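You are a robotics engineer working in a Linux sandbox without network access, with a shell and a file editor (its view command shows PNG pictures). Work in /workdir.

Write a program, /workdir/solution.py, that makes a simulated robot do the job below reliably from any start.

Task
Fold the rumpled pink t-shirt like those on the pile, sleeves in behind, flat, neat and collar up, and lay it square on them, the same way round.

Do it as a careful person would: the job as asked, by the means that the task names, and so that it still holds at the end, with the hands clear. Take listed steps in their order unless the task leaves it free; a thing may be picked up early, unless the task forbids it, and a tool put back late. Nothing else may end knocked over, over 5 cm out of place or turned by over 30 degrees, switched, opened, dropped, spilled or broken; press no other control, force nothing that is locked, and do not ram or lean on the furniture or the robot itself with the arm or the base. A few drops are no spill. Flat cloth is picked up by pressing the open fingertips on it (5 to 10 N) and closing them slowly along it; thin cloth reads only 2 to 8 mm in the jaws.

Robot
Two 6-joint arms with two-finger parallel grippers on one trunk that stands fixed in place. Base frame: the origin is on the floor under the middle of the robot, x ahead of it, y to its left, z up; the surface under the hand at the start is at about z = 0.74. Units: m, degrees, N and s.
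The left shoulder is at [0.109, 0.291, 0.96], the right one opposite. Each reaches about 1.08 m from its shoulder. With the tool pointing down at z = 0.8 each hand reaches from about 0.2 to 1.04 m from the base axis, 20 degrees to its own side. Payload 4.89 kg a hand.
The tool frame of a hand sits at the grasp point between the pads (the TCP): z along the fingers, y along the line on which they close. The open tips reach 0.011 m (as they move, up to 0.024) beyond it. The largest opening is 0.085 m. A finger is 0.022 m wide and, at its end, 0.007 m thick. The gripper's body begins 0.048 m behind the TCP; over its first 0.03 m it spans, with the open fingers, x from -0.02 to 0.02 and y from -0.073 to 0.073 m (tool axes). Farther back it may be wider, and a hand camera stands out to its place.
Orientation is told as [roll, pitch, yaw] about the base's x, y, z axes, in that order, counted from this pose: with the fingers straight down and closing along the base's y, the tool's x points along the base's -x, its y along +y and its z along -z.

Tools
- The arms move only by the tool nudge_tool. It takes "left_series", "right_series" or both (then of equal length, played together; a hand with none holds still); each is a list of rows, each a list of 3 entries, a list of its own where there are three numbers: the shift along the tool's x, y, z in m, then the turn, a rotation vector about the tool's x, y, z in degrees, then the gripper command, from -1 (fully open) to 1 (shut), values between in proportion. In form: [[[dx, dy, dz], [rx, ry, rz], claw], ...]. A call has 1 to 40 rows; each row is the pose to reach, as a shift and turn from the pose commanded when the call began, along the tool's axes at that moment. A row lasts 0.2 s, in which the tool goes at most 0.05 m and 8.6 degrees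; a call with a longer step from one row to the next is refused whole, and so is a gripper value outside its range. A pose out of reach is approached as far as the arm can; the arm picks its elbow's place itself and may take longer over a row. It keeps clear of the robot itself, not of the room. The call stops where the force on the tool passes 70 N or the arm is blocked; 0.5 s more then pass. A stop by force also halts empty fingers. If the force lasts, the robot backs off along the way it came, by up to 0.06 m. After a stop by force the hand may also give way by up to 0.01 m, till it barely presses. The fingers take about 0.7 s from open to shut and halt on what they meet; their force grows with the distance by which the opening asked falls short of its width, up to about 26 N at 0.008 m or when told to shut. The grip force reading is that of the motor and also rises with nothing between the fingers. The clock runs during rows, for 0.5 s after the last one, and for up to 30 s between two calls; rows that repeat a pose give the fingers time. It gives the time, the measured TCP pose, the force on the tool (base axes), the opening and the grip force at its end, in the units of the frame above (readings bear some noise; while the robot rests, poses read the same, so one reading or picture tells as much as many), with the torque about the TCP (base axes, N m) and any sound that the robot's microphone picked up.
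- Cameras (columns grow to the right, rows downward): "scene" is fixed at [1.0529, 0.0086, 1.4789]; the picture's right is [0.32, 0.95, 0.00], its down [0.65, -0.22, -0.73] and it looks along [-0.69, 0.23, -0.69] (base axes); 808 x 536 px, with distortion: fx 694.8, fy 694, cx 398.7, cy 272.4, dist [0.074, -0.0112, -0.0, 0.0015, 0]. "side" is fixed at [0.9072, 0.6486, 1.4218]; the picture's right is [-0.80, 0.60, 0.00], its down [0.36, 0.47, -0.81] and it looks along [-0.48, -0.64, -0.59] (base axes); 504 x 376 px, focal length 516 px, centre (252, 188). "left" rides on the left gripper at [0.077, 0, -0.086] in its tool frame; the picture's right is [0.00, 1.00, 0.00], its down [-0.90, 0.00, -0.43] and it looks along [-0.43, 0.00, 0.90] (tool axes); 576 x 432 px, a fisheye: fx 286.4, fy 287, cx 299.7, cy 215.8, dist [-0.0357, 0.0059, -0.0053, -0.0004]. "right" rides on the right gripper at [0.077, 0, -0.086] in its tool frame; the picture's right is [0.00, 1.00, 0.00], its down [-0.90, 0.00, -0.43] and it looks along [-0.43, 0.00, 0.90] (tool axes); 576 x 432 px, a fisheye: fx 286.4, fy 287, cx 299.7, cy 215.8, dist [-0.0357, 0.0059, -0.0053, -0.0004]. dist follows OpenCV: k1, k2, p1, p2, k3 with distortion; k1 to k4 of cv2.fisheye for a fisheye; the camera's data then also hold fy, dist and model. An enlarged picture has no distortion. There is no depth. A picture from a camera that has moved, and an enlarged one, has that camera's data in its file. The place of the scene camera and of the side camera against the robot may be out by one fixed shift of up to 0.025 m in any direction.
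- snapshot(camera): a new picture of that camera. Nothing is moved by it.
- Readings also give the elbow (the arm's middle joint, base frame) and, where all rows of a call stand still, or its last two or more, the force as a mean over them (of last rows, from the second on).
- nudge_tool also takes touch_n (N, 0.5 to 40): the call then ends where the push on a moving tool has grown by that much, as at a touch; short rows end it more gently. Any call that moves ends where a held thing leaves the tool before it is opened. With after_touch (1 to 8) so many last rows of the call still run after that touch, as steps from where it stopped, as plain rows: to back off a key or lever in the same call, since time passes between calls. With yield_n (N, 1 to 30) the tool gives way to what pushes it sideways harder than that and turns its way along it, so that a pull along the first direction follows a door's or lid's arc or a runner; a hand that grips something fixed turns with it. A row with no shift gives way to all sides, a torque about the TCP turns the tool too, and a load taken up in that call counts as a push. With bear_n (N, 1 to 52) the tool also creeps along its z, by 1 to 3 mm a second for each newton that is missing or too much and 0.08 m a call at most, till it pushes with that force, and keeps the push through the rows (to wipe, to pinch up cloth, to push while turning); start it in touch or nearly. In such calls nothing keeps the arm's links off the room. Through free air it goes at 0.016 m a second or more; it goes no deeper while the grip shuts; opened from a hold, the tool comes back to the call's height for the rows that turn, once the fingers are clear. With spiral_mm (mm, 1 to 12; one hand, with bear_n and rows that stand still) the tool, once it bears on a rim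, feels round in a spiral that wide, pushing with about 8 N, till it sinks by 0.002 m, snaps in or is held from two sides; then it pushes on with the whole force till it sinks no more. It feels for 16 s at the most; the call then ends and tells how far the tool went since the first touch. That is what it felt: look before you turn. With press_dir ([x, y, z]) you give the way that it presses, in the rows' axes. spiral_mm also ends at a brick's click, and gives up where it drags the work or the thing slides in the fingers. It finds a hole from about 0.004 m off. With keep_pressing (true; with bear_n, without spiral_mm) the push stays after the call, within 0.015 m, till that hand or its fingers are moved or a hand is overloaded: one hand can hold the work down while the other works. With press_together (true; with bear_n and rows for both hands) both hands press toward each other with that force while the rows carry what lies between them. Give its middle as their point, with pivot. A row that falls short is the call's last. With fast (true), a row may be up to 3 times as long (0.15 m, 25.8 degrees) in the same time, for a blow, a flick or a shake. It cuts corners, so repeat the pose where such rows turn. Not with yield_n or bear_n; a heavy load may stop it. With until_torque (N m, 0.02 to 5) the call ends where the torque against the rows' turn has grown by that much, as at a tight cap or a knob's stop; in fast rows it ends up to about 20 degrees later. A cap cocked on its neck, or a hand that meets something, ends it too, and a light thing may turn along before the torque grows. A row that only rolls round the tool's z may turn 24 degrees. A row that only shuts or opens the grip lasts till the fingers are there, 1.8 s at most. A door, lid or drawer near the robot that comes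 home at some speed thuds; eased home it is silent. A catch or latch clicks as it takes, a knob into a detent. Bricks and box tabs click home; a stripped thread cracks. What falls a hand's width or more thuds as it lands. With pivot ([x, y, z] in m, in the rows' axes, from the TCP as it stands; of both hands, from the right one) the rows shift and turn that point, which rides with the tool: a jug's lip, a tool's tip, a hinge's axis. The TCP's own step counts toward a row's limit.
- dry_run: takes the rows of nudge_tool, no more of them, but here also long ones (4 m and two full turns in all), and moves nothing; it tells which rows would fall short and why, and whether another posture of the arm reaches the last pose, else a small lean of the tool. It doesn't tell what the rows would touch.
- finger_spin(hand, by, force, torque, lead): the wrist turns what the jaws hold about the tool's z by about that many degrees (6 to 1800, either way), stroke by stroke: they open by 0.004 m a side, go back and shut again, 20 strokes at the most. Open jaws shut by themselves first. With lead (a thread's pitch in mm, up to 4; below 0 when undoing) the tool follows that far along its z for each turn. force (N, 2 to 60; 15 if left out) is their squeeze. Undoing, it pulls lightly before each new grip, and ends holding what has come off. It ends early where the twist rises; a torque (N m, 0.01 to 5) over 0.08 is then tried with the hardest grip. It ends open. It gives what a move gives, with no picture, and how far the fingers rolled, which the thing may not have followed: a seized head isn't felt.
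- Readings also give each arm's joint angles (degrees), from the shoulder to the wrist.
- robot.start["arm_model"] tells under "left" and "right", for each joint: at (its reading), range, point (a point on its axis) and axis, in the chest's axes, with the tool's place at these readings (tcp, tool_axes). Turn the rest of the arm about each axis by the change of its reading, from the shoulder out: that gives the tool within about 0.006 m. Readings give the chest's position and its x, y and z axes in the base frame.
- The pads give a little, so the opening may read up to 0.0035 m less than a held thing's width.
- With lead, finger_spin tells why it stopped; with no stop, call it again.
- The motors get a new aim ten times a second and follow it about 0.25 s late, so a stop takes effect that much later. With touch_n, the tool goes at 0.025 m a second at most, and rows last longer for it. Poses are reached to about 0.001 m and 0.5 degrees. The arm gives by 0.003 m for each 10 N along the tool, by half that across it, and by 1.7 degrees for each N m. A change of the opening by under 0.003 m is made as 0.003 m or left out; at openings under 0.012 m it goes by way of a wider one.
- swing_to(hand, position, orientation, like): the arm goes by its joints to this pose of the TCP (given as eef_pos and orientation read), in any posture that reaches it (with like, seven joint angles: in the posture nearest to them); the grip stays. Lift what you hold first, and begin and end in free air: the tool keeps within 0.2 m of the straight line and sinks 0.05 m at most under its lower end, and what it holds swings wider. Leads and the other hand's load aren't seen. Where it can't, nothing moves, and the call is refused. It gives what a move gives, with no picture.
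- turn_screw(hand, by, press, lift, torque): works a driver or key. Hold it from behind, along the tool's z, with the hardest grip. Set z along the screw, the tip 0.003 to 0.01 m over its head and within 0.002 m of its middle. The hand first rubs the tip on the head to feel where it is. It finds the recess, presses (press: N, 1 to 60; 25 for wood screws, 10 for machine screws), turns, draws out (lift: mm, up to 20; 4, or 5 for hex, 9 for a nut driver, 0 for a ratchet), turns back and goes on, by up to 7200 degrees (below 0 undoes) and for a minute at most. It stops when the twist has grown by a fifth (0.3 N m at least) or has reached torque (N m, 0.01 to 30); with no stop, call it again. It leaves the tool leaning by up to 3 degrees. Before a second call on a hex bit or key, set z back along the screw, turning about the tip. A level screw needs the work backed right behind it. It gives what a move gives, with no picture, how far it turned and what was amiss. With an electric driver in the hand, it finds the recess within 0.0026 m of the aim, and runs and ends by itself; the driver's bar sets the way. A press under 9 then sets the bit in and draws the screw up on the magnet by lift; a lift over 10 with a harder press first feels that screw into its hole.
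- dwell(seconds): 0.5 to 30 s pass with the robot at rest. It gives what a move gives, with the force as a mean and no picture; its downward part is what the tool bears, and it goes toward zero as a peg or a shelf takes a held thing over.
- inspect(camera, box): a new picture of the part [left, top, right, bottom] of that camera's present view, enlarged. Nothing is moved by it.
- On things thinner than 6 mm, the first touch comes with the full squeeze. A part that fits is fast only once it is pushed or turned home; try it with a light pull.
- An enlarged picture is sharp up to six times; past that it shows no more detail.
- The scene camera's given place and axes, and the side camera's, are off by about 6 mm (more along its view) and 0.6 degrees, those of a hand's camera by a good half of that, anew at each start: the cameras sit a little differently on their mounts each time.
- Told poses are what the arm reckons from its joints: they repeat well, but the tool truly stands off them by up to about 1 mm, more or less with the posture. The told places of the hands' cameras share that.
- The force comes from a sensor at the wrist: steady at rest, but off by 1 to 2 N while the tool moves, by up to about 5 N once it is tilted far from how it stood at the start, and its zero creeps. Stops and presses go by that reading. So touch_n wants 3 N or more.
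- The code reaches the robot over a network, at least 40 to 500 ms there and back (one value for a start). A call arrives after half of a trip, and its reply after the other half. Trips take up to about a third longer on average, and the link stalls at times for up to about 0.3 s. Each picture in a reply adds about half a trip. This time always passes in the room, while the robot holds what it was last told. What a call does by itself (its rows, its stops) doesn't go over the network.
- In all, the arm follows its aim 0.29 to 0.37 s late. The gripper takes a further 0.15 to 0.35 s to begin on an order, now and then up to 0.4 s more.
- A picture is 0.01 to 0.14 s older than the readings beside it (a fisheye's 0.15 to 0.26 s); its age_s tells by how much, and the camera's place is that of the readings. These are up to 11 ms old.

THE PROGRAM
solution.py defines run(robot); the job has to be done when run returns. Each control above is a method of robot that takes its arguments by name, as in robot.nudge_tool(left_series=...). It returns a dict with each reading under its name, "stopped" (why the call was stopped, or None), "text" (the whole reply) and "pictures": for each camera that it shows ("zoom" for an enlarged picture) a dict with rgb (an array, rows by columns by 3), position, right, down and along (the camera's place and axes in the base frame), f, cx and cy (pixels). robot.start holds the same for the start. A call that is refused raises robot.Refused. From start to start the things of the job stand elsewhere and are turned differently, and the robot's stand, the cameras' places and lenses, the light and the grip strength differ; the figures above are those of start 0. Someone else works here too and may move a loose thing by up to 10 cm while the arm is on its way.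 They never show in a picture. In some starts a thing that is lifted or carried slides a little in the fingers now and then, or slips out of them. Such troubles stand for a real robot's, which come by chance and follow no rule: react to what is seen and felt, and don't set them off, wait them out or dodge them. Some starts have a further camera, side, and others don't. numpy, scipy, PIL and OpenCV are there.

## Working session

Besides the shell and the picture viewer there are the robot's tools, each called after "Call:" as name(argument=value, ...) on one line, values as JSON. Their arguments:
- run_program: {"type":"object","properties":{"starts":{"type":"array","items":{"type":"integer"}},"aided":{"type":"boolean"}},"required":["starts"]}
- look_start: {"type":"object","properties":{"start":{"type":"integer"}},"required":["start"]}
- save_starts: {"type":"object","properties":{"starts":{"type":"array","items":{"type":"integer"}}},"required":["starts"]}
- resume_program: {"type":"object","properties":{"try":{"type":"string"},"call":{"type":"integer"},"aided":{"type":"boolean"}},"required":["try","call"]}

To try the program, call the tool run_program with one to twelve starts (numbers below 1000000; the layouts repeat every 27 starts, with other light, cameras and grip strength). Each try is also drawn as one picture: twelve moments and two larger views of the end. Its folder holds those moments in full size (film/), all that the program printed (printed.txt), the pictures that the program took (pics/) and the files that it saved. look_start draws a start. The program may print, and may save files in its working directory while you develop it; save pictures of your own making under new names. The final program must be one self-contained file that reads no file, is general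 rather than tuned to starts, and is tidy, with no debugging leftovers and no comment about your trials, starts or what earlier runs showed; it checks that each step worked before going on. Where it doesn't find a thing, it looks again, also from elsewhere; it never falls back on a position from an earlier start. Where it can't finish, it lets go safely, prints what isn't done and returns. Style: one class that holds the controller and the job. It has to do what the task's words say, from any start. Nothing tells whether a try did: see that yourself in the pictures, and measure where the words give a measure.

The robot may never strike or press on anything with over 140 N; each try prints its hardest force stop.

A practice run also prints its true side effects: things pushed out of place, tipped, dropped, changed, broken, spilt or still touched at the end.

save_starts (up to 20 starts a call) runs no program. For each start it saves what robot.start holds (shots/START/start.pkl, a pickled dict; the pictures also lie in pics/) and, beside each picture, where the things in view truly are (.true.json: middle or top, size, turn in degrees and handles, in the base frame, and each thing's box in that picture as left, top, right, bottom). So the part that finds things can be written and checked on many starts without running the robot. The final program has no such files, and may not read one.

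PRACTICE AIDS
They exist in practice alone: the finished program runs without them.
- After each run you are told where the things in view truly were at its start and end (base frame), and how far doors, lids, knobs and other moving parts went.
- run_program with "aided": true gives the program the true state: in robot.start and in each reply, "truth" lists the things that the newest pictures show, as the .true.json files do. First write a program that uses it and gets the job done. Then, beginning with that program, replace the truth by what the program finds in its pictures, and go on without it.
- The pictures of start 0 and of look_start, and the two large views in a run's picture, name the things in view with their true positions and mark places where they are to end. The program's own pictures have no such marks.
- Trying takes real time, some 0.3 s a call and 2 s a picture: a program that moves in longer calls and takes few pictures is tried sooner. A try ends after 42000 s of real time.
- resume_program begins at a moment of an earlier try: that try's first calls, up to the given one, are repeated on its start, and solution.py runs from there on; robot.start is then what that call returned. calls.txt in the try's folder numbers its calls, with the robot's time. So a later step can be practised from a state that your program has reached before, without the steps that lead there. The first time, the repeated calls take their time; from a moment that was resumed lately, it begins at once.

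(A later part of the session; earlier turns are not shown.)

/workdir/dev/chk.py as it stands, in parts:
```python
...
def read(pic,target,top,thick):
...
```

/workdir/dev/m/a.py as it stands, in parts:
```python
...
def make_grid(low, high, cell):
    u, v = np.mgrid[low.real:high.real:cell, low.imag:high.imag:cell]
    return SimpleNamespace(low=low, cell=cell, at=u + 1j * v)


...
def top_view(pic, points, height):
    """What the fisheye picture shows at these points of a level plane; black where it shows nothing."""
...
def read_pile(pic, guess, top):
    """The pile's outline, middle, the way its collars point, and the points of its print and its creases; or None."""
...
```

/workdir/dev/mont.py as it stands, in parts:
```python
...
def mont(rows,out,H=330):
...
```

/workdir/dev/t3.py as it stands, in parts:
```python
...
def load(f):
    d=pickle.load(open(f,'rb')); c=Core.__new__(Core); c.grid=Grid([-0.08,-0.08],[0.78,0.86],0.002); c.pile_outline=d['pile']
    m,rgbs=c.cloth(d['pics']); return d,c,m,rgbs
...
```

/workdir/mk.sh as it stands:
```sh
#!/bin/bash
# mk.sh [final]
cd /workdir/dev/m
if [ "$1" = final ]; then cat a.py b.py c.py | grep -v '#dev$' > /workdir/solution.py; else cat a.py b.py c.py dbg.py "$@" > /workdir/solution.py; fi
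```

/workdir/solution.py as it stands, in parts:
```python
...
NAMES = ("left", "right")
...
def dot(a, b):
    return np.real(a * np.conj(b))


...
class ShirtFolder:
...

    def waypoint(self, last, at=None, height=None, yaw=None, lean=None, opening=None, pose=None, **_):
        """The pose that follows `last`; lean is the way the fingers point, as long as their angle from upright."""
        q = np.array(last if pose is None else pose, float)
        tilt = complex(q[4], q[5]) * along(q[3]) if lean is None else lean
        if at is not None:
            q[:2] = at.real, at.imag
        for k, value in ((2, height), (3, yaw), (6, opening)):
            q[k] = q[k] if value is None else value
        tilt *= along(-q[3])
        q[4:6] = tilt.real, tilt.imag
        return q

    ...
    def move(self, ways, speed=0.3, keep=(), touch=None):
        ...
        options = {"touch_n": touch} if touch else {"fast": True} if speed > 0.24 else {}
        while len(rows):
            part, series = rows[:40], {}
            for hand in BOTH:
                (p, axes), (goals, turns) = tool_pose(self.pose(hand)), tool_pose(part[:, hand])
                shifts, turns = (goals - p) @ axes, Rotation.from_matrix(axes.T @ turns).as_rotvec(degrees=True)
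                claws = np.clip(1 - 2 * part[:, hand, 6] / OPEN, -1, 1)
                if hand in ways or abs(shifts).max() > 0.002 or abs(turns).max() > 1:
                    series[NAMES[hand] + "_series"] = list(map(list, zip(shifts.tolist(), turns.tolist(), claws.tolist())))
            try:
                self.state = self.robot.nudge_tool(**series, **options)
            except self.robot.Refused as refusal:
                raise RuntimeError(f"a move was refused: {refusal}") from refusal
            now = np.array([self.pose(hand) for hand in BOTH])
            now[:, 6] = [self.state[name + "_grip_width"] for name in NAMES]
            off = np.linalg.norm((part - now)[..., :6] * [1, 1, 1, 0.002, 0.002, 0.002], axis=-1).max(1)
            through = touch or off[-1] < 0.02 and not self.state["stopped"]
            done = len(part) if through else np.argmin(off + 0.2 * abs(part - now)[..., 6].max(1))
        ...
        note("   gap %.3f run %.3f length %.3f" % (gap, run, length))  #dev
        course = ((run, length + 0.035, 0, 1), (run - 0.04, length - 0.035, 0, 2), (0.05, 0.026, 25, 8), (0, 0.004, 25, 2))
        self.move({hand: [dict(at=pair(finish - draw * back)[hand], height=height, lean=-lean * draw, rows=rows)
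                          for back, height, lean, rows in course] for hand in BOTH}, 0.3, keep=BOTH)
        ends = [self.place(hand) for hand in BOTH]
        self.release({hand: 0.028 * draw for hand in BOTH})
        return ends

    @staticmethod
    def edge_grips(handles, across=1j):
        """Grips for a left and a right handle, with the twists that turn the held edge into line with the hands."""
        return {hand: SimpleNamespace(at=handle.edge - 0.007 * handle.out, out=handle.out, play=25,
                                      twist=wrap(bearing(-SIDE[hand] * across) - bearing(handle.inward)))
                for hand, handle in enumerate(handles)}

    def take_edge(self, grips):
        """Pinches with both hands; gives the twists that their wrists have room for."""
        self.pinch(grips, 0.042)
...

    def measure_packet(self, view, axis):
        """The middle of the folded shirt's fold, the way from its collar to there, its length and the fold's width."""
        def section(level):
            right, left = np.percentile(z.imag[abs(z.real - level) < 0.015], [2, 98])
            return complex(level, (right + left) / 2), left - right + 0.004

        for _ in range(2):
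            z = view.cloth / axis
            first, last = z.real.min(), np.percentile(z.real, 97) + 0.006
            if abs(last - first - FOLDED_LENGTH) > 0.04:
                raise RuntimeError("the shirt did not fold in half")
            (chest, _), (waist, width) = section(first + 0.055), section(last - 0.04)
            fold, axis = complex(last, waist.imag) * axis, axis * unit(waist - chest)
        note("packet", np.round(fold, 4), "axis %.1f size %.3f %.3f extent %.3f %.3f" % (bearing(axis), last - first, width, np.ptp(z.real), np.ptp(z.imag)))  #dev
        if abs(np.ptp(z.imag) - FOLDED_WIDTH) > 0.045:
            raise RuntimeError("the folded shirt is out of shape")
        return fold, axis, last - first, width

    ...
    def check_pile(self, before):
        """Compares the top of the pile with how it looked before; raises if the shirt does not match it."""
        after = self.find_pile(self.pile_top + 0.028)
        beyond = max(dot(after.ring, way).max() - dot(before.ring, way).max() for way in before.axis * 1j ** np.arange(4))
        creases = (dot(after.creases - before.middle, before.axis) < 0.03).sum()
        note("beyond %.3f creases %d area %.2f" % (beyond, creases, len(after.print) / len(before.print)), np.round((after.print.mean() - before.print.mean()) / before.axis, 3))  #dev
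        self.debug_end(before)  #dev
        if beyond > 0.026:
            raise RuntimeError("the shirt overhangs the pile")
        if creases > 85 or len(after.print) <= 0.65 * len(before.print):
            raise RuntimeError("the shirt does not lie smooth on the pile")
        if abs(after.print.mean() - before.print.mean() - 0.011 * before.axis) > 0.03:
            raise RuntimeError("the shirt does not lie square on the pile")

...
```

```bash
cd /workdir; grep -h "_pile/touch_down" /tmp/fake/{2,7}/log.txt | cut -c1-170; grep -h "_pile/touch_down" runs/013_start{4,23,25}/log.txt | cut -c1-170; grep -h "   hands" /tmp/fake/{0..26}/log.txt | cut -c10-33 | tr '\n' ';'
```

```text
easure_pile/touch_down t=175.2 r=63 n=6 | 0.189 0.720 0.080 55 -13 23 F0 w50.0 | 0.036 0.271 0.094 68 14 -27 F0 w26.0 dev[0, 0, 0, 0] room 0.051#10  
easure_pile/touch_down t=178.8 r=63 n=14 | 0.189 0.720 0.029 55 -13 23 F0 w50.0 | 0.036 0.271 0.094 68 14 -27 F0 w26.0 dev[0, 0, 0, 0] room -0.003#10 off 0.004 touch
easure_pile/touch_down t=180.4 r=63 n=4 | 0.189 0.720 0.250 55 -13 23 F0 w50.0 | 0.036 0.271 0.094 68 14 -27 F0 w26.0 dev[0, 0, 0, 0] room 0.041#10  
easure_pile/touch_down t=174.4 r=176 n=7 | 0.173 0.700 0.080 46 -14 23 F0 w50.0 | 0.035 0.286 0.094 71 12 -27 F0 w26.0 dev[0, 0, 0, 0] room 0.051#10  
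easure_pile/touch_down t=178.0 r=176 n=14 | 0.173 0.700 0.030 46 -14 23 F0 w50.0 | 0.035 0.286 0.094 71 12 -27 F0 w26.0 dev[0, 0, 0, 0] room -0.004#10 off 0.005 touch
easure_pile/touch_down t=179.6 r=176 n=4 | 0.173 0.700 0.250 46 -14 23 F0 w50.0 | 0.035 0.286 0.094 71 12 -27 F0 w26.0 dev[0, 0, 0, 0] room 0.041#10  
put_on_pile/touch_down t=201.8 r=4802 n=5 | 0.176 0.700 0.080 32 -14 24 F0 w50.4 | 0.047 0.296 0.093 69 11 -27 F-0 w26.5 dev[0, 0, 0, 0] room 0.051#10  
put_on_pile/touch_down t=205.2 r=4812 n=14 | 0.176 0.700 0.039 32 -14 24 F1 w50.4 | 0.047 0.296 0.093 69 11 -27 F0 w26.5 dev[0, 0, 0, 0] room -0.004#10 off 0.014 touch
put_on_pile/touch_down t=206.7 r=4820 n=3 | 0.176 0.700 0.250 32 -13 24 F-1 w50.4 | 0.047 0.296 0.093 69 11 -27 F0 w26.5 dev[0, 0, 0, 0] room 0.060#10  
put_on_pile/touch_down t=461.5 r=9052 n=5 | 0.174 0.698 0.081 33 -14 25 F-0 w49.9 | 0.013 0.290 0.092 78 19 -25 F1 w26.0 dev[0, 0, 0, 0] room 0.051#10  
put_on_pile/touch_down t=464.9 r=9059 n=14 | 0.175 0.697 0.039 33 -14 24 F0 w49.9 | 0.013 0.290 0.092 78 19 -25 F1 w26.0 dev[0, 0, 0, 0] room -0.003#10 off 0.014 touch
put_on_pile/touch_down t=466.4 r=9064 n=3 | 0.175 0.697 0.250 33 -13 24 F-0 w49.9 | 0.013 0.290 0.092 78 19 -25 F1 w26.0 dev[0, 0, 0, 0] room 0.062#16  
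put_on_pile/touch_down t=216.6 r=5055 n=7 | 0.165 0.703 0.080 78 -13 23 F2 w49.9 | 0.014 0.192 0.093 72 18 -26 F-1 w25.5 dev[0, 0, 0, 0] room 0.029#10  
put_on_pile/touch_down t=219.8 r=5064 n=14 | 0.166 0.703 0.040 78 -13 23 F1 w49.9 | 0.014 0.192 0.093 72 18 -26 F-2 w25.5 dev[0, 0, 0, 0] room -0.004#10 off 0.015 touch
put_on_pile/touch_down t=221.2 r=5069 n=3 | 0.165 0.704 0.250 78 -13 23 F1 w49.9 | 0.014 0.192 0.093 72 18 -26 F-1 w25.5 dev[0, 0, 0, 0] room 0.029#10  
put_on_pile/touch_down t=211.2 r=5423 n=4 | 0.130 0.709 0.082 14 11 0 F0 w50.0 | 0.110 0.257 0.094 75 12 -25 F1 w26.0 dev[0, 0, 0, 0] room 0.013#18  
put_on_pile/touch_down t=214.7 r=5432 n=15 | 0.130 0.709 0.039 14 11 0 F1 w50.0 | 0.110 0.257 0.094 75 12 -25 F1 w26.0 dev[0, 2, 0, 0] room 0.011#10 off 0.014 touch
put_on_pile/touch_down t=216.1 r=5437 n=3 | 0.130 0.708 0.250 14 11 0 F0 w50.0 | 0.110 0.257 0.094 75 12 -25 F1 w26.0 dev[0, 0, 0, 0] room 0.013#18  
2 lean 45 short 0.000 sk;1 lean 45 short 0.000 sk;2 lean 45 short 0.000 sk;2 lean 30 short 0.000 sk;2 lean 45 short 0.000 sk;2 lean 15 short 0.000 sk;2 lean 45 short 0.000 sk;2 lean 45 short 0.000 sk;2 lean 45 short 0.000 sk;2 lean 45 short 0.000 sk;2 lean 45 short 0.000 sk;2 lean 30 short 0.000 sk;2 lean 45 short 0.000 sk;2 lean 45 short 0.000 sk;2 lean 45 short 0.000 sk;2 lean 45 short 0.014 sk;2 lean 45 short 0.000 sk;2 lean 45 short 0.000 sk;2 lean 30 short 0.000 sk;2 lean 45 short 0.000 sk;2 lean 45 short 0.000 sk;2 lean 45 short 0.011 sk;2 lean 0 short 0.000 ske;2 lean 45 short 0.014 sk;2 lean 45 short 0.000 sk;2 lean 30 short 0.000 sk;2 lean 45 short 0.000 sk;
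```

```bash
cd /workdir; ./mk.sh final; awk 'length>120{print FILENAME": "FNR": "length}' solution.py; wc -l solution.py; python3 - <<'E'
import ast,re,collections
s=open('/workdir/solution.py').read(); t=ast.parse(s)
names=[n.name for n in ast.walk(t) if isinstance(n,ast.FunctionDef)]+[x.id for n in t.body if isinstance(n,ast.Assign) for g in n.targets for x in ast.walk(g) if isinstance(x,ast.Name)]
print([n for n in names if len(re.findall(r'\b%s\b'%n,s))<2])
for f in ast.walk(t):
    if isinstance(f,ast.FunctionDef):
        st={x.id for x in ast.walk(f) if isinstance(x,ast.Name) and isinstance(x.ctx,ast.Store)}|{a.arg for a in f.args.args}
        ld={x.id for x in ast.walk(f) if isinstance(x,ast.Name) and isinstance(x.ctx,ast.Load)}
        if st-ld-{'_'}: print(f.name,st-ld-{'_'})
E
grep -n "debug\|note(\|DEV_\|traceback" solution.py
```

```text
solution.py: 569: 123
solution.py: 651: 121
solution.py: 897: 123
solution.py: 1170: 122
1219 solution.py
['__init__']
waypoint {'self'}
measure_packet {'self'}
```

```bash
cd /workdir; for n in 569 651 897 1170; do sed -n "${n}p" solution.py; done; python3 - <<'E'
def sub(f,a,b):
    s=open(f).read(); assert s.count(a)==1,(f,a,s.count(a)); open(f,'w').write(s.replace(a,b))
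A,B,C,D=['dev/m/%s.py'%x for x in ('a','b','c','dbg')]
sub(B,"""                    series[NAMES[hand] + "_series"] = list(map(list, zip(shifts.tolist(), turns.tolist(), claws.tolist())))
""","""                    entries = zip(shifts.tolist(), turns.tolist(), claws.tolist())
                    series[NAMES[hand] + "_series"] = list(map(list, entries))
""")
sub(B,"""    def waypoint(self, last,""","""    @staticmethod
    def waypoint(last,""")
sub(C,"""    def measure_packet(self, view, axis):""","""    @staticmethod
    def measure_packet(view, axis):""")
sub(C,"""        beyond = max(dot(after.ring, way).max() - dot(before.ring, way).max() for way in before.axis * 1j ** np.arange(4))
""","""        ways = before.axis * np.array([1, 1j, -1, -1j])
        beyond = max(dot(after.ring, way).max() - dot(before.ring, way).max() for way in ways)
""")
E
```

```text
                    series[NAMES[hand] + "_series"] = list(map(list, zip(shifts.tolist(), turns.tolist(), claws.tolist())))
                ways[hand] += [dict(at=start - steady * line * (1 - share) * opening / 2 + 0.0012j * line * (k % 2 == 0),
        course = ((run, length + 0.035, 0, 1), (run - 0.04, length - 0.035, 0, 2), (0.05, 0.026, 25, 8), (0, 0.004, 25, 2))
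        beyond = max(dot(after.ring, way).max() - dot(before.ring, way).max() for way in before.axis * 1j ** np.arange(4))
```

```bash
cd /workdir; export OMP_NUM_THREADS=1 OPENBLAS_NUM_THREADS=1; python3 - <<'E'
def sub(f,a,b):
    s=open(f).read(); assert s.count(a)==1,(f,a,s.count(a)); open(f,'w').write(s.replace(a,b))
A,B,C,D=['dev/m/%s.py'%x for x in ('a','b','c','dbg')]
sub(B,"""                ways[hand] += [dict(at=start - steady * line * (1 - share) * opening / 2 + 0.0012j * line * (k % 2 == 0),
                                    opening=share * opening) for k, share in enumerate((1, 0.7, 0.35, 0, 0, 0))]
""","""                for share, jog in zip((1, 0.7, 0.35, 0, 0, 0), (0.0012j, 0) * 3):
                    point = start + (jog - steady * (1 - share) * opening / 2) * line
                    ways[hand].append(dict(at=point, opening=share * opening))
""")
sub(C,"""        course = ((run, length + 0.035, 0, 1), (run - 0.04, length - 0.035, 0, 2), (0.05, 0.026, 25, 8), (0, 0.004, 25, 2))
""","""        course = [(run, length + 0.035, 0, 1), (run - 0.04, length - 0.035, 0, 2),
                  (0.05, 0.026, 25, 8), (0, 0.004, 25, 2)]
""")
E
./mk.sh final; awk 'length>120{print FNR}' solution.py; ./mk.sh; python3 dev/fake3.py 0 & python3 dev/fake3.py 1; wait; cp solution.py dev/sol_014.py; rm -rf dev/m014; cp -r dev/m dev/m014; python3 -c "print([n%27 for n in (1081,2083,3336,5411,9009,12172,27003,63320,135016,269973,540008,810050)])"
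```

```text
The shirt lies folded on the pile.
0 clock 215 cpu 20
The shirt lies folded on the pile.
1 clock 214 cpu 22
[1, 4, 15, 11, 18, 22, 3, 5, 16, 0, 8, 23]
```

Call:
run_program(starts=[1081,2083,3336,5411,9009,12172,27003,63320,135016,269973,540008,810050])

```text
start 1081: the program ran to its end; ended at 300 s after 138 calls; force stops 0; side effects: none; picture: runs/014_start1081/film.png
truly, at the start (base frame, m): pink t-shirt middle [0.712, 0.229, 0.77], its own corners (two of the hem, then the upper outer ends) [[0.676, 0.232, 0.741], [0.672, 0.291, 0.742], [0.662, 0.25, 0.763], [0.746, 0.236, 0.741]], the middle of its top edge [0.731, 0.298, 0.743], 21% lying open; folded pink t-shirt middle [0.668, 0.578, 0.771], turned -78.0 degrees; folded pink t-shirt middle [0.67, 0.576, 0.75], turned -81.0 degrees; star pane middle [0.847, 0.597, 0.798], turned 90.0 degrees
truly, at the end (base frame, m): pink t-shirt middle [0.652, 0.566, 0.796], its own corners (two of the hem, then the upper outer ends) [[0.736, 0.601, 0.785], [0.734, 0.549, 0.784], [0.687, 0.62, 0.81], [0.667, 0.557, 0.792]], the middle of its top edge [0.758, 0.566, 0.783], 26% lying open; folded pink t-shirt middle [0.668, 0.578, 0.771], turned -78.0 degrees; folded pink t-shirt middle [0.67, 0.576, 0.75], turned -81.0 degrees; star pane middle [0.847, 0.597, 0.798], turned 90.0 degrees; house pane middle [0.847, 0.713, 0.798], turned 90.0 degrees; moon pane middle [0.933, 0.597, 0.798], turned 90.0 degrees; pane rack middle [0.89, 0.655, 0.751], turned 90.0 degrees; tree pane middle [0.933, 0.713, 0.798], turned 90.0 degrees
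The shirt lies folded on the pile.

start 2083: the program ran to its end; ended at 204 s after 103 calls; force stops 0; side effects: none; picture: runs/014_start2083/film.png
truly, at the start (base frame, m): pink t-shirt middle [0.657, -0.172, 0.77], its own corners (two of the hem, then the upper outer ends) [[0.621, -0.172, 0.741], [0.611, -0.114, 0.742], [0.605, -0.155, 0.763], [0.69, -0.16, 0.741]], the middle of its top edge [0.668, -0.101, 0.743], 21% lying open; folded pink t-shirt middle [0.67, 0.177, 0.771], turned -92.0 degrees; folded pink t-shirt middle [0.668, 0.166, 0.75], turned -94.0 degrees; star pane middle [0.847, 0.197, 0.798], turned 90.0 degrees; house pane middle [0.847, 0.313, 0.798], turned 90.0 degrees
truly, at the end (base frame, m): pink t-shirt middle [0.654, 0.178, 0.795], its own corners (two of the hem, then the upper outer ends) [[0.76, 0.211, 0.789], [0.748, 0.145, 0.784], [0.694, 0.216, 0.806], [0.67, 0.142, 0.791]], the middle of its top edge [0.754, 0.181, 0.785], 25% lying open; folded pink t-shirt middle [0.67, 0.177, 0.771], turned -92.0 degrees; folded pink t-shirt middle [0.668, 0.166, 0.75], turned -94.0 degrees; star pane middle [0.847, 0.197, 0.798], turned 90.0 degrees; house pane middle [0.847, 0.313, 0.798], turned 90.0 degrees; moon pane middle [0.933, 0.197, 0.798], turned 90.0 degrees; pane rack middle [0.89, 0.255, 0.751], turned 90.0 degrees; tree pane middle [0.933, 0.313, 0.798], turned 90.0 degrees
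The shirt lies folded on the pile.

start 3336: the program ran to its end; ended at 265 s after 140 calls; force stops 0; side effects: none; picture: runs/014_start3336/film.png
truly, at the start (base frame, m): pink t-shirt middle [0.709, 0.122, 0.77], its own corners (two of the hem, then the upper outer ends) [[0.674, 0.129, 0.741], [0.675, 0.188, 0.742], [0.661, 0.148, 0.763], [0.743, 0.127, 0.741]], the middle of its top edge [0.734, 0.189, 0.743], 21% lying open; folded pink t-shirt middle [0.742, 0.463, 0.771], turned -95.0 degrees; folded pink t-shirt middle [0.74, 0.45, 0.75], turned -97.0 degrees
truly, at the end (base frame, m): pink t-shirt middle [0.727, 0.466, 0.795], its own corners (two of the hem, then the upper outer ends) [[0.828, 0.503, 0.783], [0.805, 0.447, 0.788], [0.776, 0.512, 0.807], [0.749, 0.422, 0.799]], the middle of its top edge [0.839, 0.466, 0.786], 26% lying open; folded pink t-shirt middle [0.742, 0.463, 0.771], turned -95.0 degrees; folded pink t-shirt middle [0.74, 0.45, 0.75], turned -97.0 degrees; star pane middle [0.947, 0.547, 0.798], turned 90.0 degrees; house pane middle [0.947, 0.663, 0.798], turned 90.0 degrees; moon pane middle [1.033, 0.547, 0.798], turned 90.0 degrees; pane rack middle [0.99, 0.605, 0.751], turned 90.0 degrees
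The shirt lies folded on the pile.

start 5411: the program ran to its end; ended at 501 s after 270 calls; force stops 0; side effects: none; picture: runs/014_start5411/film.png
truly, at the start (base frame, m): pink t-shirt middle [0.425, -0.154, 0.77], its own corners (two of the hem, then the upper outer ends) [[0.398, -0.129, 0.741], [0.43, -0.08, 0.742], [0.398, -0.106, 0.763], [0.456, -0.168, 0.741]], the middle of its top edge [0.481, -0.11, 0.743], 21% lying open; star pane middle [0.597, 0.247, 0.798], turned 90.0 degrees; moon pane middle [0.683, 0.247, 0.798], turned 90.0 degrees; folded pink t-shirt middle [0.405, 0.195, 0.771], turned -75.0 degrees; folded pink t-shirt middle [0.407, 0.193, 0.75], turned -77.0 degrees
truly, at the end (base frame, m): pink t-shirt middle [0.402, 0.198, 0.795], its own corners (two of the hem, then the upper outer ends) [[0.485, 0.246, 0.791], [0.488, 0.166, 0.787], [0.428, 0.249, 0.807], [0.427, 0.168, 0.788]], the middle of its top edge [0.508, 0.245, 0.781], 28% lying open; folded pink t-shirt middle [0.405, 0.195, 0.771], turned -75.0 degrees; folded pink t-shirt middle [0.407, 0.193, 0.75], turned -77.0 degrees; star pane middle [0.597, 0.247, 0.798], turned 90.0 degrees; house pane middle [0.597, 0.363, 0.798], turned 90.0 degrees; moon pane middle [0.683, 0.247, 0.798], turned 90.0 degrees; pane rack middle [0.64, 0.305, 0.751], turned 90.0 degrees; tree pane middle [0.683, 0.363, 0.798], turned 90.0 degrees
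Starting again, as the shirt does not lie square on the pile
Spreading again, as the fingers closed on nothing
Spreading again, as the fingers closed on nothing
The shirt lies folded on the pile.

start 9009: the program ran to its end; ended at 254 s after 127 calls; force stops 0; side effects: none; picture: runs/014_start9009/film.png
truly, at the start (base frame, m): pink t-shirt middle [0.466, -0.105, 0.77], its own corners (two of the hem, then the upper outer ends) [[0.433, -0.089, 0.741], [0.449, -0.033, 0.742], [0.427, -0.067, 0.763], [0.5, -0.109, 0.741]], the middle of its top edge [0.507, -0.046, 0.743], 21% lying open; star pane middle [0.597, 0.247, 0.798], turned 90.0 degrees; moon pane middle [0.683, 0.247, 0.798], turned 90.0 degrees; folded pink t-shirt middle [0.425, 0.221, 0.771], turned -84.0 degrees; folded pink t-shirt middle [0.427, 0.216, 0.75], turned -87.0 degrees; pane rack middle [0.64, 0.305, 0.751], turned 90.0 degrees; house pane middle [0.597, 0.363, 0.798], turned 90.0 degrees; tree pane middle [0.683, 0.363, 0.798], turned 90.0 degrees
truly, at the end (base frame, m): pink t-shirt middle [0.425, 0.224, 0.797], its own corners (two of the hem, then the upper outer ends) [[0.5, 0.299, 0.784], [0.47, 0.213, 0.783], [0.481, 0.271, 0.799], [0.462, 0.185, 0.791]], the middle of its top edge [0.541, 0.245, 0.772], 27% lying open; folded pink t-shirt middle [0.425, 0.221, 0.771], turned -84.0 degrees; folded pink t-shirt middle [0.427, 0.216, 0.75], turned -87.0 degrees; star pane middle [0.597, 0.247, 0.798], turned 90.0 degrees; house pane middle [0.597, 0.363, 0.798], turned 90.0 degrees; moon pane middle [0.683, 0.247, 0.798], turned 90.0 degrees; pane rack middle [0.64, 0.305, 0.751], turned 90.0 degrees; tree pane middle [0.683, 0.363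, 0.798], turned 90.0 degrees
The shirt lies folded on the pile.

start 12172: the program ran to its end; ended at 272 s after 139 calls; force stops 0; side effects: none; picture: runs/014_start12172/film.png
truly, at the start (base frame, m): pink t-shirt middle [0.332, 0.07, 0.77], its own corners (two of the hem, then the upper outer ends) [[0.298, 0.083, 0.741], [0.31, 0.141, 0.742], [0.29, 0.104, 0.763], [0.366, 0.069, 0.741]], the middle of its top edge [0.368, 0.132, 0.743], 21% lying open; star pane middle [0.547, 0.397, 0.798], turned 90.0 degrees; moon pane middle [0.633, 0.397, 0.798], turned 90.0 degrees; house pane middle [0.547, 0.513, 0.798], turned 90.0 degrees; tree pane middle [0.633, 0.513, 0.798], turned 90.0 degrees; pane rack middle [0.59, 0.455, 0.751], turned 90.0 degrees; folded pink t-shirt middle [0.346, 0.346, 0.771], turned -90.0 degrees; folded pink t-shirt middle [0.345, 0.336, 0.75], turned -93.0 degrees
truly, at the end (base frame, m): pink t-shirt middle [0.34, 0.349, 0.795], its own corners (two of the hem, then the upper outer ends) [[0.436, 0.382, 0.79], [0.419, 0.285, 0.795], [0.371, 0.415, 0.802], [0.358, 0.308, 0.79]], the middle of its top edge [0.451, 0.356, 0.783], 26% lying open; folded pink t-shirt middle [0.346, 0.346, 0.771], turned -90.0 degrees; folded pink t-shirt middle [0.345, 0.336, 0.75], turned -93.0 degrees; star pane middle [0.547, 0.397, 0.798], turned 90.0 degrees; house pane middle [0.547, 0.513, 0.798], turned 90.0 degrees; moon pane middle [0.633, 0.397, 0.798], turned 90.0 degrees; pane rack middle [0.59, 0.455, 0.751], turned 90.0 degrees; tree pane middle [0.633, 0.513, 0.798], turned 90.0 degrees
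The shirt lies folded on the pile.

start 27003: the program ran to its end; ended at 370 s after 161 calls; force stops 0; side effects: none; picture: runs/014_start27003/film.png
truly, at the start (base frame, m): pink t-shirt middle [0.442, 0.066, 0.77], its own corners (two of the hem, then the upper outer ends) [[0.41, 0.084, 0.741], [0.43, 0.139, 0.742], [0.405, 0.106, 0.763], [0.475, 0.059, 0.741]], the middle of its top edge [0.487, 0.121, 0.743], 21% lying open; star pane middle [0.647, 0.397, 0.798], turned 90.0 degrees; moon pane middle [0.733, 0.397, 0.798], turned 90.0 degrees; house pane middle [0.647, 0.513, 0.798], turned 90.0 degrees; tree pane middle [0.733, 0.513, 0.798], turned 90.0 degrees; folded pink t-shirt middle [0.459, 0.304, 0.771], turned -105.0 degrees; pane rack middle [0.69, 0.455, 0.751], turned 90.0 degrees; folded pink t-shirt middle [0.455, 0.295, 0.75], turned -107.0 degrees
truly, at the end (base frame, m): pink t-shirt middle [0.456, 0.304, 0.796], its own corners (two of the hem, then the upper outer ends) [[0.521, 0.311, 0.783], [0.492, 0.263, 0.787], [0.498, 0.275, 0.785], [0.463, 0.298, 0.799]], the middle of its top edge [0.579, 0.285, 0.767], 28% lying open; folded pink t-shirt middle [0.459, 0.304, 0.771], turned -105.0 degrees; folded pink t-shirt middle [0.455, 0.295, 0.75], turned -107.0 degrees; star pane middle [0.647, 0.397, 0.798], turned 90.0 degrees; moon pane middle [0.733, 0.397, 0.798], turned 90.0 degrees; house pane middle [0.647, 0.513, 0.798], turned 90.0 degrees; pane rack middle [0.69, 0.455, 0.751], turned 90.0 degrees; tree pane middle [0.733, 0.513, 0.798], turned 90.0 degrees
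Spreading again, as the shirt slipped out of a hand
The shirt lies folded on the pile.

start 63320: the program ran to its end; ended at 270 s after 139 calls; force stops 0; side effects: none; picture: runs/014_start63320/film.png
truly, at the start (base frame, m): pink t-shirt middle [0.425, -0.061, 0.77], its own corners (two of the hem, then the upper outer ends) [[0.392, -0.044, 0.741], [0.41, 0.012, 0.742], [0.386, -0.023, 0.763], [0.459, -0.066, 0.741]], the middle of its top edge [0.467, -0.003, 0.743], 21% lying open; star pane middle [0.597, 0.347, 0.798], turned 90.0 degrees; moon pane middle [0.683, 0.347, 0.798], turned 90.0 degrees; folded pink t-shirt middle [0.381, 0.322, 0.771], turned -89.0 degrees; folded pink t-shirt middle [0.38, 0.314, 0.75], turned -92.0 degrees; house pane middle [0.597, 0.463, 0.798], turned 90.0 degrees; pane rack middle [0.64, 0.405, 0.751], turned 90.0 degrees; tree pane middle [0.683, 0.463, 0.798], turned 90.0 degrees
truly, at the end (base frame, m): pink t-shirt middle [0.378, 0.318, 0.795], its own corners (two of the hem, then the upper outer ends) [[0.461, 0.347, 0.783], [0.451, 0.265, 0.784], [0.41, 0.349, 0.804], [0.41, 0.271, 0.792]], the middle of its top edge [0.506, 0.326, 0.779], 29% lying open; folded pink t-shirt middle [0.381, 0.322, 0.771], turned -89.0 degrees; folded pink t-shirt middle [0.38, 0.314, 0.75], turned -92.0 degrees; star pane middle [0.597, 0.347, 0.798], turned 90.0 degrees; house pane middle [0.597, 0.463, 0.798], turned 90.0 degrees; moon pane middle [0.683, 0.347, 0.798], turned 90.0 degrees; pane rack middle [0.64, 0.405, 0.751], turned 90.0 degrees; tree pane middle [0.683, 0.463, 0.798], turned 90.0 degrees
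The shirt lies folded on the pile.

start 135016: the program ran to its end; ended at 308 s after 169 calls; force stops 0; side effects: none; picture: runs/014_start135016/film.png
truly, at the start (base frame, m): pink t-shirt middle [0.638, 0.015, 0.77], its own corners (two of the hem, then the upper outer ends) [[0.632, 0.051, 0.741], [0.687, 0.072, 0.742], [0.645, 0.07, 0.763], [0.655, -0.014, 0.741]], the middle of its top edge [0.71, 0.017, 0.743], 21% lying open; folded pink t-shirt middle [0.817, 0.256, 0.771], turned -130.0 degrees; folded pink t-shirt middle [0.815, 0.251, 0.75], turned -132.0 degrees
truly, at the end (base frame, m): pink t-shirt middle [0.801, 0.271, 0.793], its own corners (two of the hem, then the upper outer ends) [[0.927, 0.242, 0.787], [0.855, 0.184, 0.783], [0.824, 0.26, 0.79], [0.781, 0.246, 0.79]], the middle of its top edge [0.876, 0.189, 0.783], 26% lying open; folded pink t-shirt middle [0.817, 0.256, 0.771], turned -130.0 degrees; folded pink t-shirt middle [0.815, 0.251, 0.75], turned -132.0 degrees; star pane middle [1.021, 0.177, 0.798], turned 45.0 degrees; moon pane middle [1.082, 0.116, 0.798], turned 45.0 degrees; house pane middle [1.103, 0.259, 0.798], turned 45.0 degrees; pane rack middle [1.092, 0.188, 0.751], turned 45.0 degrees; tree pane middle [1.164, 0.198, 0.798], turned 45.0 degrees
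Spreading again, as an arm did not get through: it fell short
The shirt lies folded on the pile.

start 269973: the program ran to its end; ended at 470 s after 264 calls; force stops 0; side effects: none; picture: runs/014_start269973/film.png
truly, at the start (base frame, m): pink t-shirt middle [0.562, 0.148, 0.77], its own corners (two of the hem, then the upper outer ends) [[0.533, 0.171, 0.741], [0.562, 0.222, 0.742], [0.531, 0.193, 0.763], [0.594, 0.137, 0.741]], the middle of its top edge [0.615, 0.196, 0.742], 21% lying open; folded pink t-shirt middle [0.6, 0.517, 0.771], turned -88.0 degrees; folded pink t-shirt middle [0.599, 0.509, 0.75], turned -91.0 degrees; star pane middle [0.797, 0.547, 0.798], turned 90.0 degrees
truly, at the end (base frame, m): pink t-shirt middle [0.59, 0.523, 0.798], its own corners (two of the hem, then the upper outer ends) [[0.683, 0.556, 0.794], [0.653, 0.448, 0.799], [0.622, 0.586, 0.806], [0.606, 0.481, 0.804]], the middle of its top edge [0.698, 0.531, 0.783], 25% lying open; folded pink t-shirt middle [0.6, 0.517, 0.771], turned -88.0 degrees; folded pink t-shirt middle [0.599, 0.509, 0.75], turned -91.0 degrees; leaflet middle [0.546, 0.87, 0.873], turned 90.0 degrees; star pane middle [0.797, 0.547, 0.798], turned 90.0 degrees; house pane middle [0.797, 0.663, 0.798], turned 90.0 degrees; pane rack middle [0.84, 0.605, 0.751], turned 90.0 degrees; moon pane middle [0.883, 0.547, 0.798], turned 90.0 degrees
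Starting again, as an arm did not get through: it fell short

start 540008: the program ran to its end; ended at 252 s after 139 calls; force stops 0; side effects: none; picture: runs/014_start540008/film.png
truly, at the start (base frame, m): pink t-shirt middle [0.604, 0.138, 0.77], its own corners (two of the hem, then the upper outer ends) [[0.568, 0.135, 0.741], [0.552, 0.191, 0.742], [0.55, 0.15, 0.763], [0.635, 0.152, 0.741]], the middle of its top edge [0.608, 0.21, 0.742], 21% lying open; folded pink t-shirt middle [0.62, 0.515, 0.771], turned -88.0 degrees; folded pink t-shirt middle [0.619, 0.508, 0.75], turned -90.0 degrees; star pane middle [0.797, 0.547, 0.798], turned 90.0 degrees
truly, at the end (base frame, m): pink t-shirt middle [0.616, 0.516, 0.795], its own corners (two of the hem, then the upper outer ends) [[0.711, 0.557, 0.794], [0.706, 0.481, 0.792], [0.64, 0.535, 0.808], [0.652, 0.476, 0.797]], the middle of its top edge [0.72, 0.526, 0.783], 26% lying open; folded pink t-shirt middle [0.62, 0.515, 0.771], turned -88.0 degrees; folded pink t-shirt middle [0.619, 0.508, 0.75], turned -90.0 degrees; star pane middle [0.797, 0.547, 0.798], turned 90.0 degrees; house pane middle [0.797, 0.663, 0.798], turned 90.0 degrees; moon pane middle [0.883, 0.547, 0.798], turned 90.0 degrees; pane rack middle [0.84, 0.605, 0.751], turned 90.0 degrees; tree pane middle [0.883, 0.663, 0.798], turned 90.0 degrees
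The shirt lies folded on the pile.

start 810050: the program ran to its end; ended at 272 s after 139 calls; force stops 0; side effects: none; picture: runs/014_start810050/film.png
truly, at the start (base frame, m): pink t-shirt middle [0.652, 0.118, 0.77], its own corners (two of the hem, then the upper outer ends) [[0.624, 0.142, 0.741], [0.654, 0.192, 0.742], [0.623, 0.164, 0.763], [0.684, 0.105, 0.741]], the middle of its top edge [0.706, 0.165, 0.743], 21% lying open; folded pink t-shirt middle [0.66, 0.525, 0.771], turned -91.0 degrees; folded pink t-shirt middle [0.659, 0.515, 0.75], turned -94.0 degrees; star pane middle [0.847, 0.547, 0.798], turned 90.0 degrees; house pane middle [0.847, 0.663, 0.798], turned 90.0 degrees; leaflet middle [0.596, 0.87, 0.873], turned 90.0 degrees; moon pane middle [0.933, 0.547, 0.798], turned 90.0 degrees; pane rack middle [0.89, 0.605, 0.751], turned 90.0 degrees
truly, at the end (base frame, m): pink t-shirt middle [0.654, 0.521, 0.794], its own corners (two of the hem, then the upper outer ends) [[0.755, 0.571, 0.791], [0.741, 0.461, 0.787], [0.725, 0.542, 0.792], [0.678, 0.487, 0.787]], the middle of its top edge [0.77, 0.525, 0.784], 29% lying open; folded pink t-shirt middle [0.66, 0.525, 0.771], turned -91.0 degrees; folded pink t-shirt middle [0.659, 0.515, 0.75], turned -94.0 degrees; star pane middle [0.847, 0.547, 0.798], turned 90.0 degrees; house pane middle [0.847, 0.663, 0.798], turned 90.0 degrees; moon pane middle [0.933, 0.547, 0.798], turned 90.0 degrees; pane rack middle [0.89, 0.605, 0.751], turned 90.0 degrees; tree pane middle [0.933, 0.663, 0.798], turned 90.0 degrees
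```

```bash
cd /workdir; export OMP_NUM_THREADS=1 OPENBLAS_NUM_THREADS=1; for r in runs/014_*; do echo "== $r"; grep -E "packet \(|beyond|   hands|FAILED|TEXT|pile top|PILE" $r/log.txt | cut -c1-200; done; cat > dev/fin2.py <<'E'
"""Final piles of unaided runs: the last pile picture, in the frame of the pile as seen before; the picture before beside it."""
import sys,glob,pickle,numpy as np,cv2; sys.path.insert(0,'/workdir/dev'); from mont import mont; from stages import m
ims=[]
for r in sys.argv[1:]:
    fs=[f for f in sorted(glob.glob(r+'/k*pile.pkl')) if 'put_on' not in f]; d=[pickle.load(open(f,'rb')) for f in fs]
    for k in range(0,len(d)-2,3):
        b=m.read_pile(d[k]['pics'][0],d[k]['pile'].mean(),.042); g=m.make_grid(-.16-.14j,.16+.14j,.001)
        im=m.top_view(d[k+2]['pics'][0],b.middle+b.axis*(g.at+.004),.055).copy()
        for e,col in ((0,(0,255,0)),(15,(255,255,0)),(25,(255,0,0))): cv2.rectangle(im,(140-94-e,160-114-e),(140+94+e,160+114+e),col,1)
        im=im[::-1,::-1,::-1].copy(); cv2.putText(im,r.split('start')[1],(2,14),0,.5,(0,255,255)); ims.append(im)
mont([ims[i:i+5] for i in range(0,len(ims),5)],'/workdir/pics/a.png',400)
E
python3 dev/fin2.py runs/014_*
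```

```text
== runs/014_start1081
pile top 0.0380 error (-0.0016-0.0008j)
packet (0.2218+0.2643j) axis 0.5 size 0.216 0.180 extent 0.219 0.185
   hands 1 lean 45 short 0.000 skew 0j
beyond 0.015 creases 1 area 0.85 (-0.005-0.006j)
== runs/014_start12172
pile top 0.0401 error (-0.0032+0.0004j)
packet (0.418+0.325j) axis 0.0 size 0.222 0.182 extent 0.222 0.182
   hands 2 lean 0 short 0.000 skew (0.002-0.003j)
beyond 0.005 creases 0 area 0.91 (0.009-0.001j)
== runs/014_start135016
      TEXT left hand out of reach, approached as far as the arm can: row 7 (row 7: the arm would meet the other arm; short by 0.047 m and 9.0 degrees)
      TEXT right hand out of reach, approached as far as the arm can: row 7 (row 7: the arm would meet the other arm; short by 0.095 m and 11.0 degrees)
      TEXT left hand out of reach, approached as far as the arm can: row 1 (row 1: the arm would meet the other arm; short by 0.011 m and 3.0 degrees)
      TEXT right hand out of reach, approached as far as the arm can: row 1 (row 1: the arm would meet the other arm; short by 0.03 m and 4.0 degrees)
FAILED an arm did not get through: it fell short
pile top 0.0386 error (-0.0014-0.0018j)
packet (0.218+0.27j) axis 0.0 size 0.218 0.176 extent 0.220 0.186
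   hands 2 lean 45 short 0.000 skew (-0.001-0.003j)
beyond 0.020 creases 0 area 1.04 (-0.012-0.003j)
== runs/014_start2083
pile top 0.0398 error (-0.0051+0.0004j)
packet (0.1924+0.3618j) axis 6.5 size 0.230 0.169 extent 0.233 0.184
   hands 2 lean 45 short 0.000 skew (-0.003-0.001j)
beyond 0.006 creases 0 area 0.97 (-0.006+0.002j)
== runs/014_start269973
pile top 0.0402 error (0.002-0.0003j)
packet (0.2198+0.2653j) axis 7.1 size 0.221 0.173 extent 0.224 0.186
   hands 2 lean 45 short 0.000 skew -0.008j
      TEXT right hand out of reach, approached as far as the arm can: row 4 (row 4: the arm would meet the other arm; short by 0.007 m and 0.0 degrees)
      TEXT right hand out of reach, approached as far as the arm can: row 1 (row 1: the arm would meet the other arm; short by 0.026 m and 0.0 degrees)
FAILED an arm did not get through: it fell short 
pile top 0.0402 error (0.001-0.0008j)
packet (0.2186+0.2587j) axis -2.0 size 0.214 0.168 extent 0.216 0.183
   hands 2 lean 45 short 0.000 skew -0.008j
      TEXT right hand out of reach, approached as far as the arm can: row 4 (row 4: the arm would meet the other arm; short by 0.005 m and 0.0 degrees)
      TEXT right hand out of reach, approached as far as the arm can: row 1 (row 1: the arm would meet the other arm; short by 0.025 m and 0.0 degrees)
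FAILED an arm did not get through: it fell short 
== runs/014_start27003
FAILED the shirt slipped out of a hand
pile top 0.0399 error (-0.0033-0.0008j)
packet (0.3317+0.2461j) axis -3.9 size 0.229 0.170 extent 0.233 0.189
   hands 2 lean 0 short 0.000 skew (-0.001-0.003j)
beyond 0.016 creases 0 area 0.97 (0.036-0.004j)
== runs/014_start3336
pile top 0.0391 error (-0.0006-0.001j)
packet (0.2099+0.2615j) axis 0.9 size 0.223 0.166 extent 0.225 0.177
   hands 2 lean 45 short 0.020 skew (0.002+0j)
beyond 0.006 creases 67 area 0.96 (-0.005+0.003j)
== runs/014_start540008
pile top 0.0401 error (-0.0054+0.0001j)
packet (0.2172+0.2566j) axis -4.6 size 0.218 0.185 extent 0.220 0.189
   hands 2 lean 45 short 0.000 skew (-0.001-0.006j)
beyond 0.005 creases 0 area 1.01 (0.011+0.003j)
== runs/014_start5411
pile top 0.0397 error (-0.0043+0.0034j)
packet (0.3578+0.3085j) axis -4.0 size 0.215 0.181 extent 0.218 0.187
   hands 2 lean 30 short 0.000 skew 0j
beyond 0.011 creases 9 area 1.02 (0.051+0.003j)
FAILED the shirt does not lie square on the pile 
FAILED the fingers closed on nothing
FAILED the fingers closed on nothing
      TEXT left hand out of reach, approached as far as the arm can: row 3 (row 3: the arm would meet the other arm; short by 0.004 m and 1.0 degrees)
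pile top 0.0397 error (-0.0034+0.0027j)
packet (0.3584+0.3055j) axis 3.6 size 0.213 0.186 extent 0.216 0.194
   hands 2 lean 30 short 0.000 skew 0j
beyond 0.013 creases 0 area 0.85 (0.023+0.002j)
== runs/014_start63320
pile top 0.0396 error (-0.0053+0.0008j)
packet (0.3688+0.3371j) axis 4.1 size 0.216 0.179 extent 0.219 0.185
   hands 2 lean 15 short 0.000 skew (-0.004-0.005j)
beyond 0.020 creases 12 area 0.91 (0.024+0.009j)
== runs/014_start810050
pile top 0.0403 error (0.002-0.0023j)
packet (0.2214+0.2634j) axis 2.2 size 0.222 0.181 extent 0.225 0.190
   hands 2 lean 45 short 0.012 skew (0.005-0.008j)
    note("beyond %.3f creases %d area %.2f" % (beyond, creases, len(after.print) / len(before.print)), np.round((after.print.mean() - before.print.mean()) / before.axis, 3))  #dev
== runs/014_start9009
pile top 0.0393 error (-0.0014-0.0038j)
packet (0.363+0.3546j) axis 4.7 size 0.222 0.154 extent 0.225 0.173
   hands 2 lean 30 short 0.000 skew (-0.001-0.004j)
beyond 0.019 creases 3 area 1.04 (0.033-0.009j)
```

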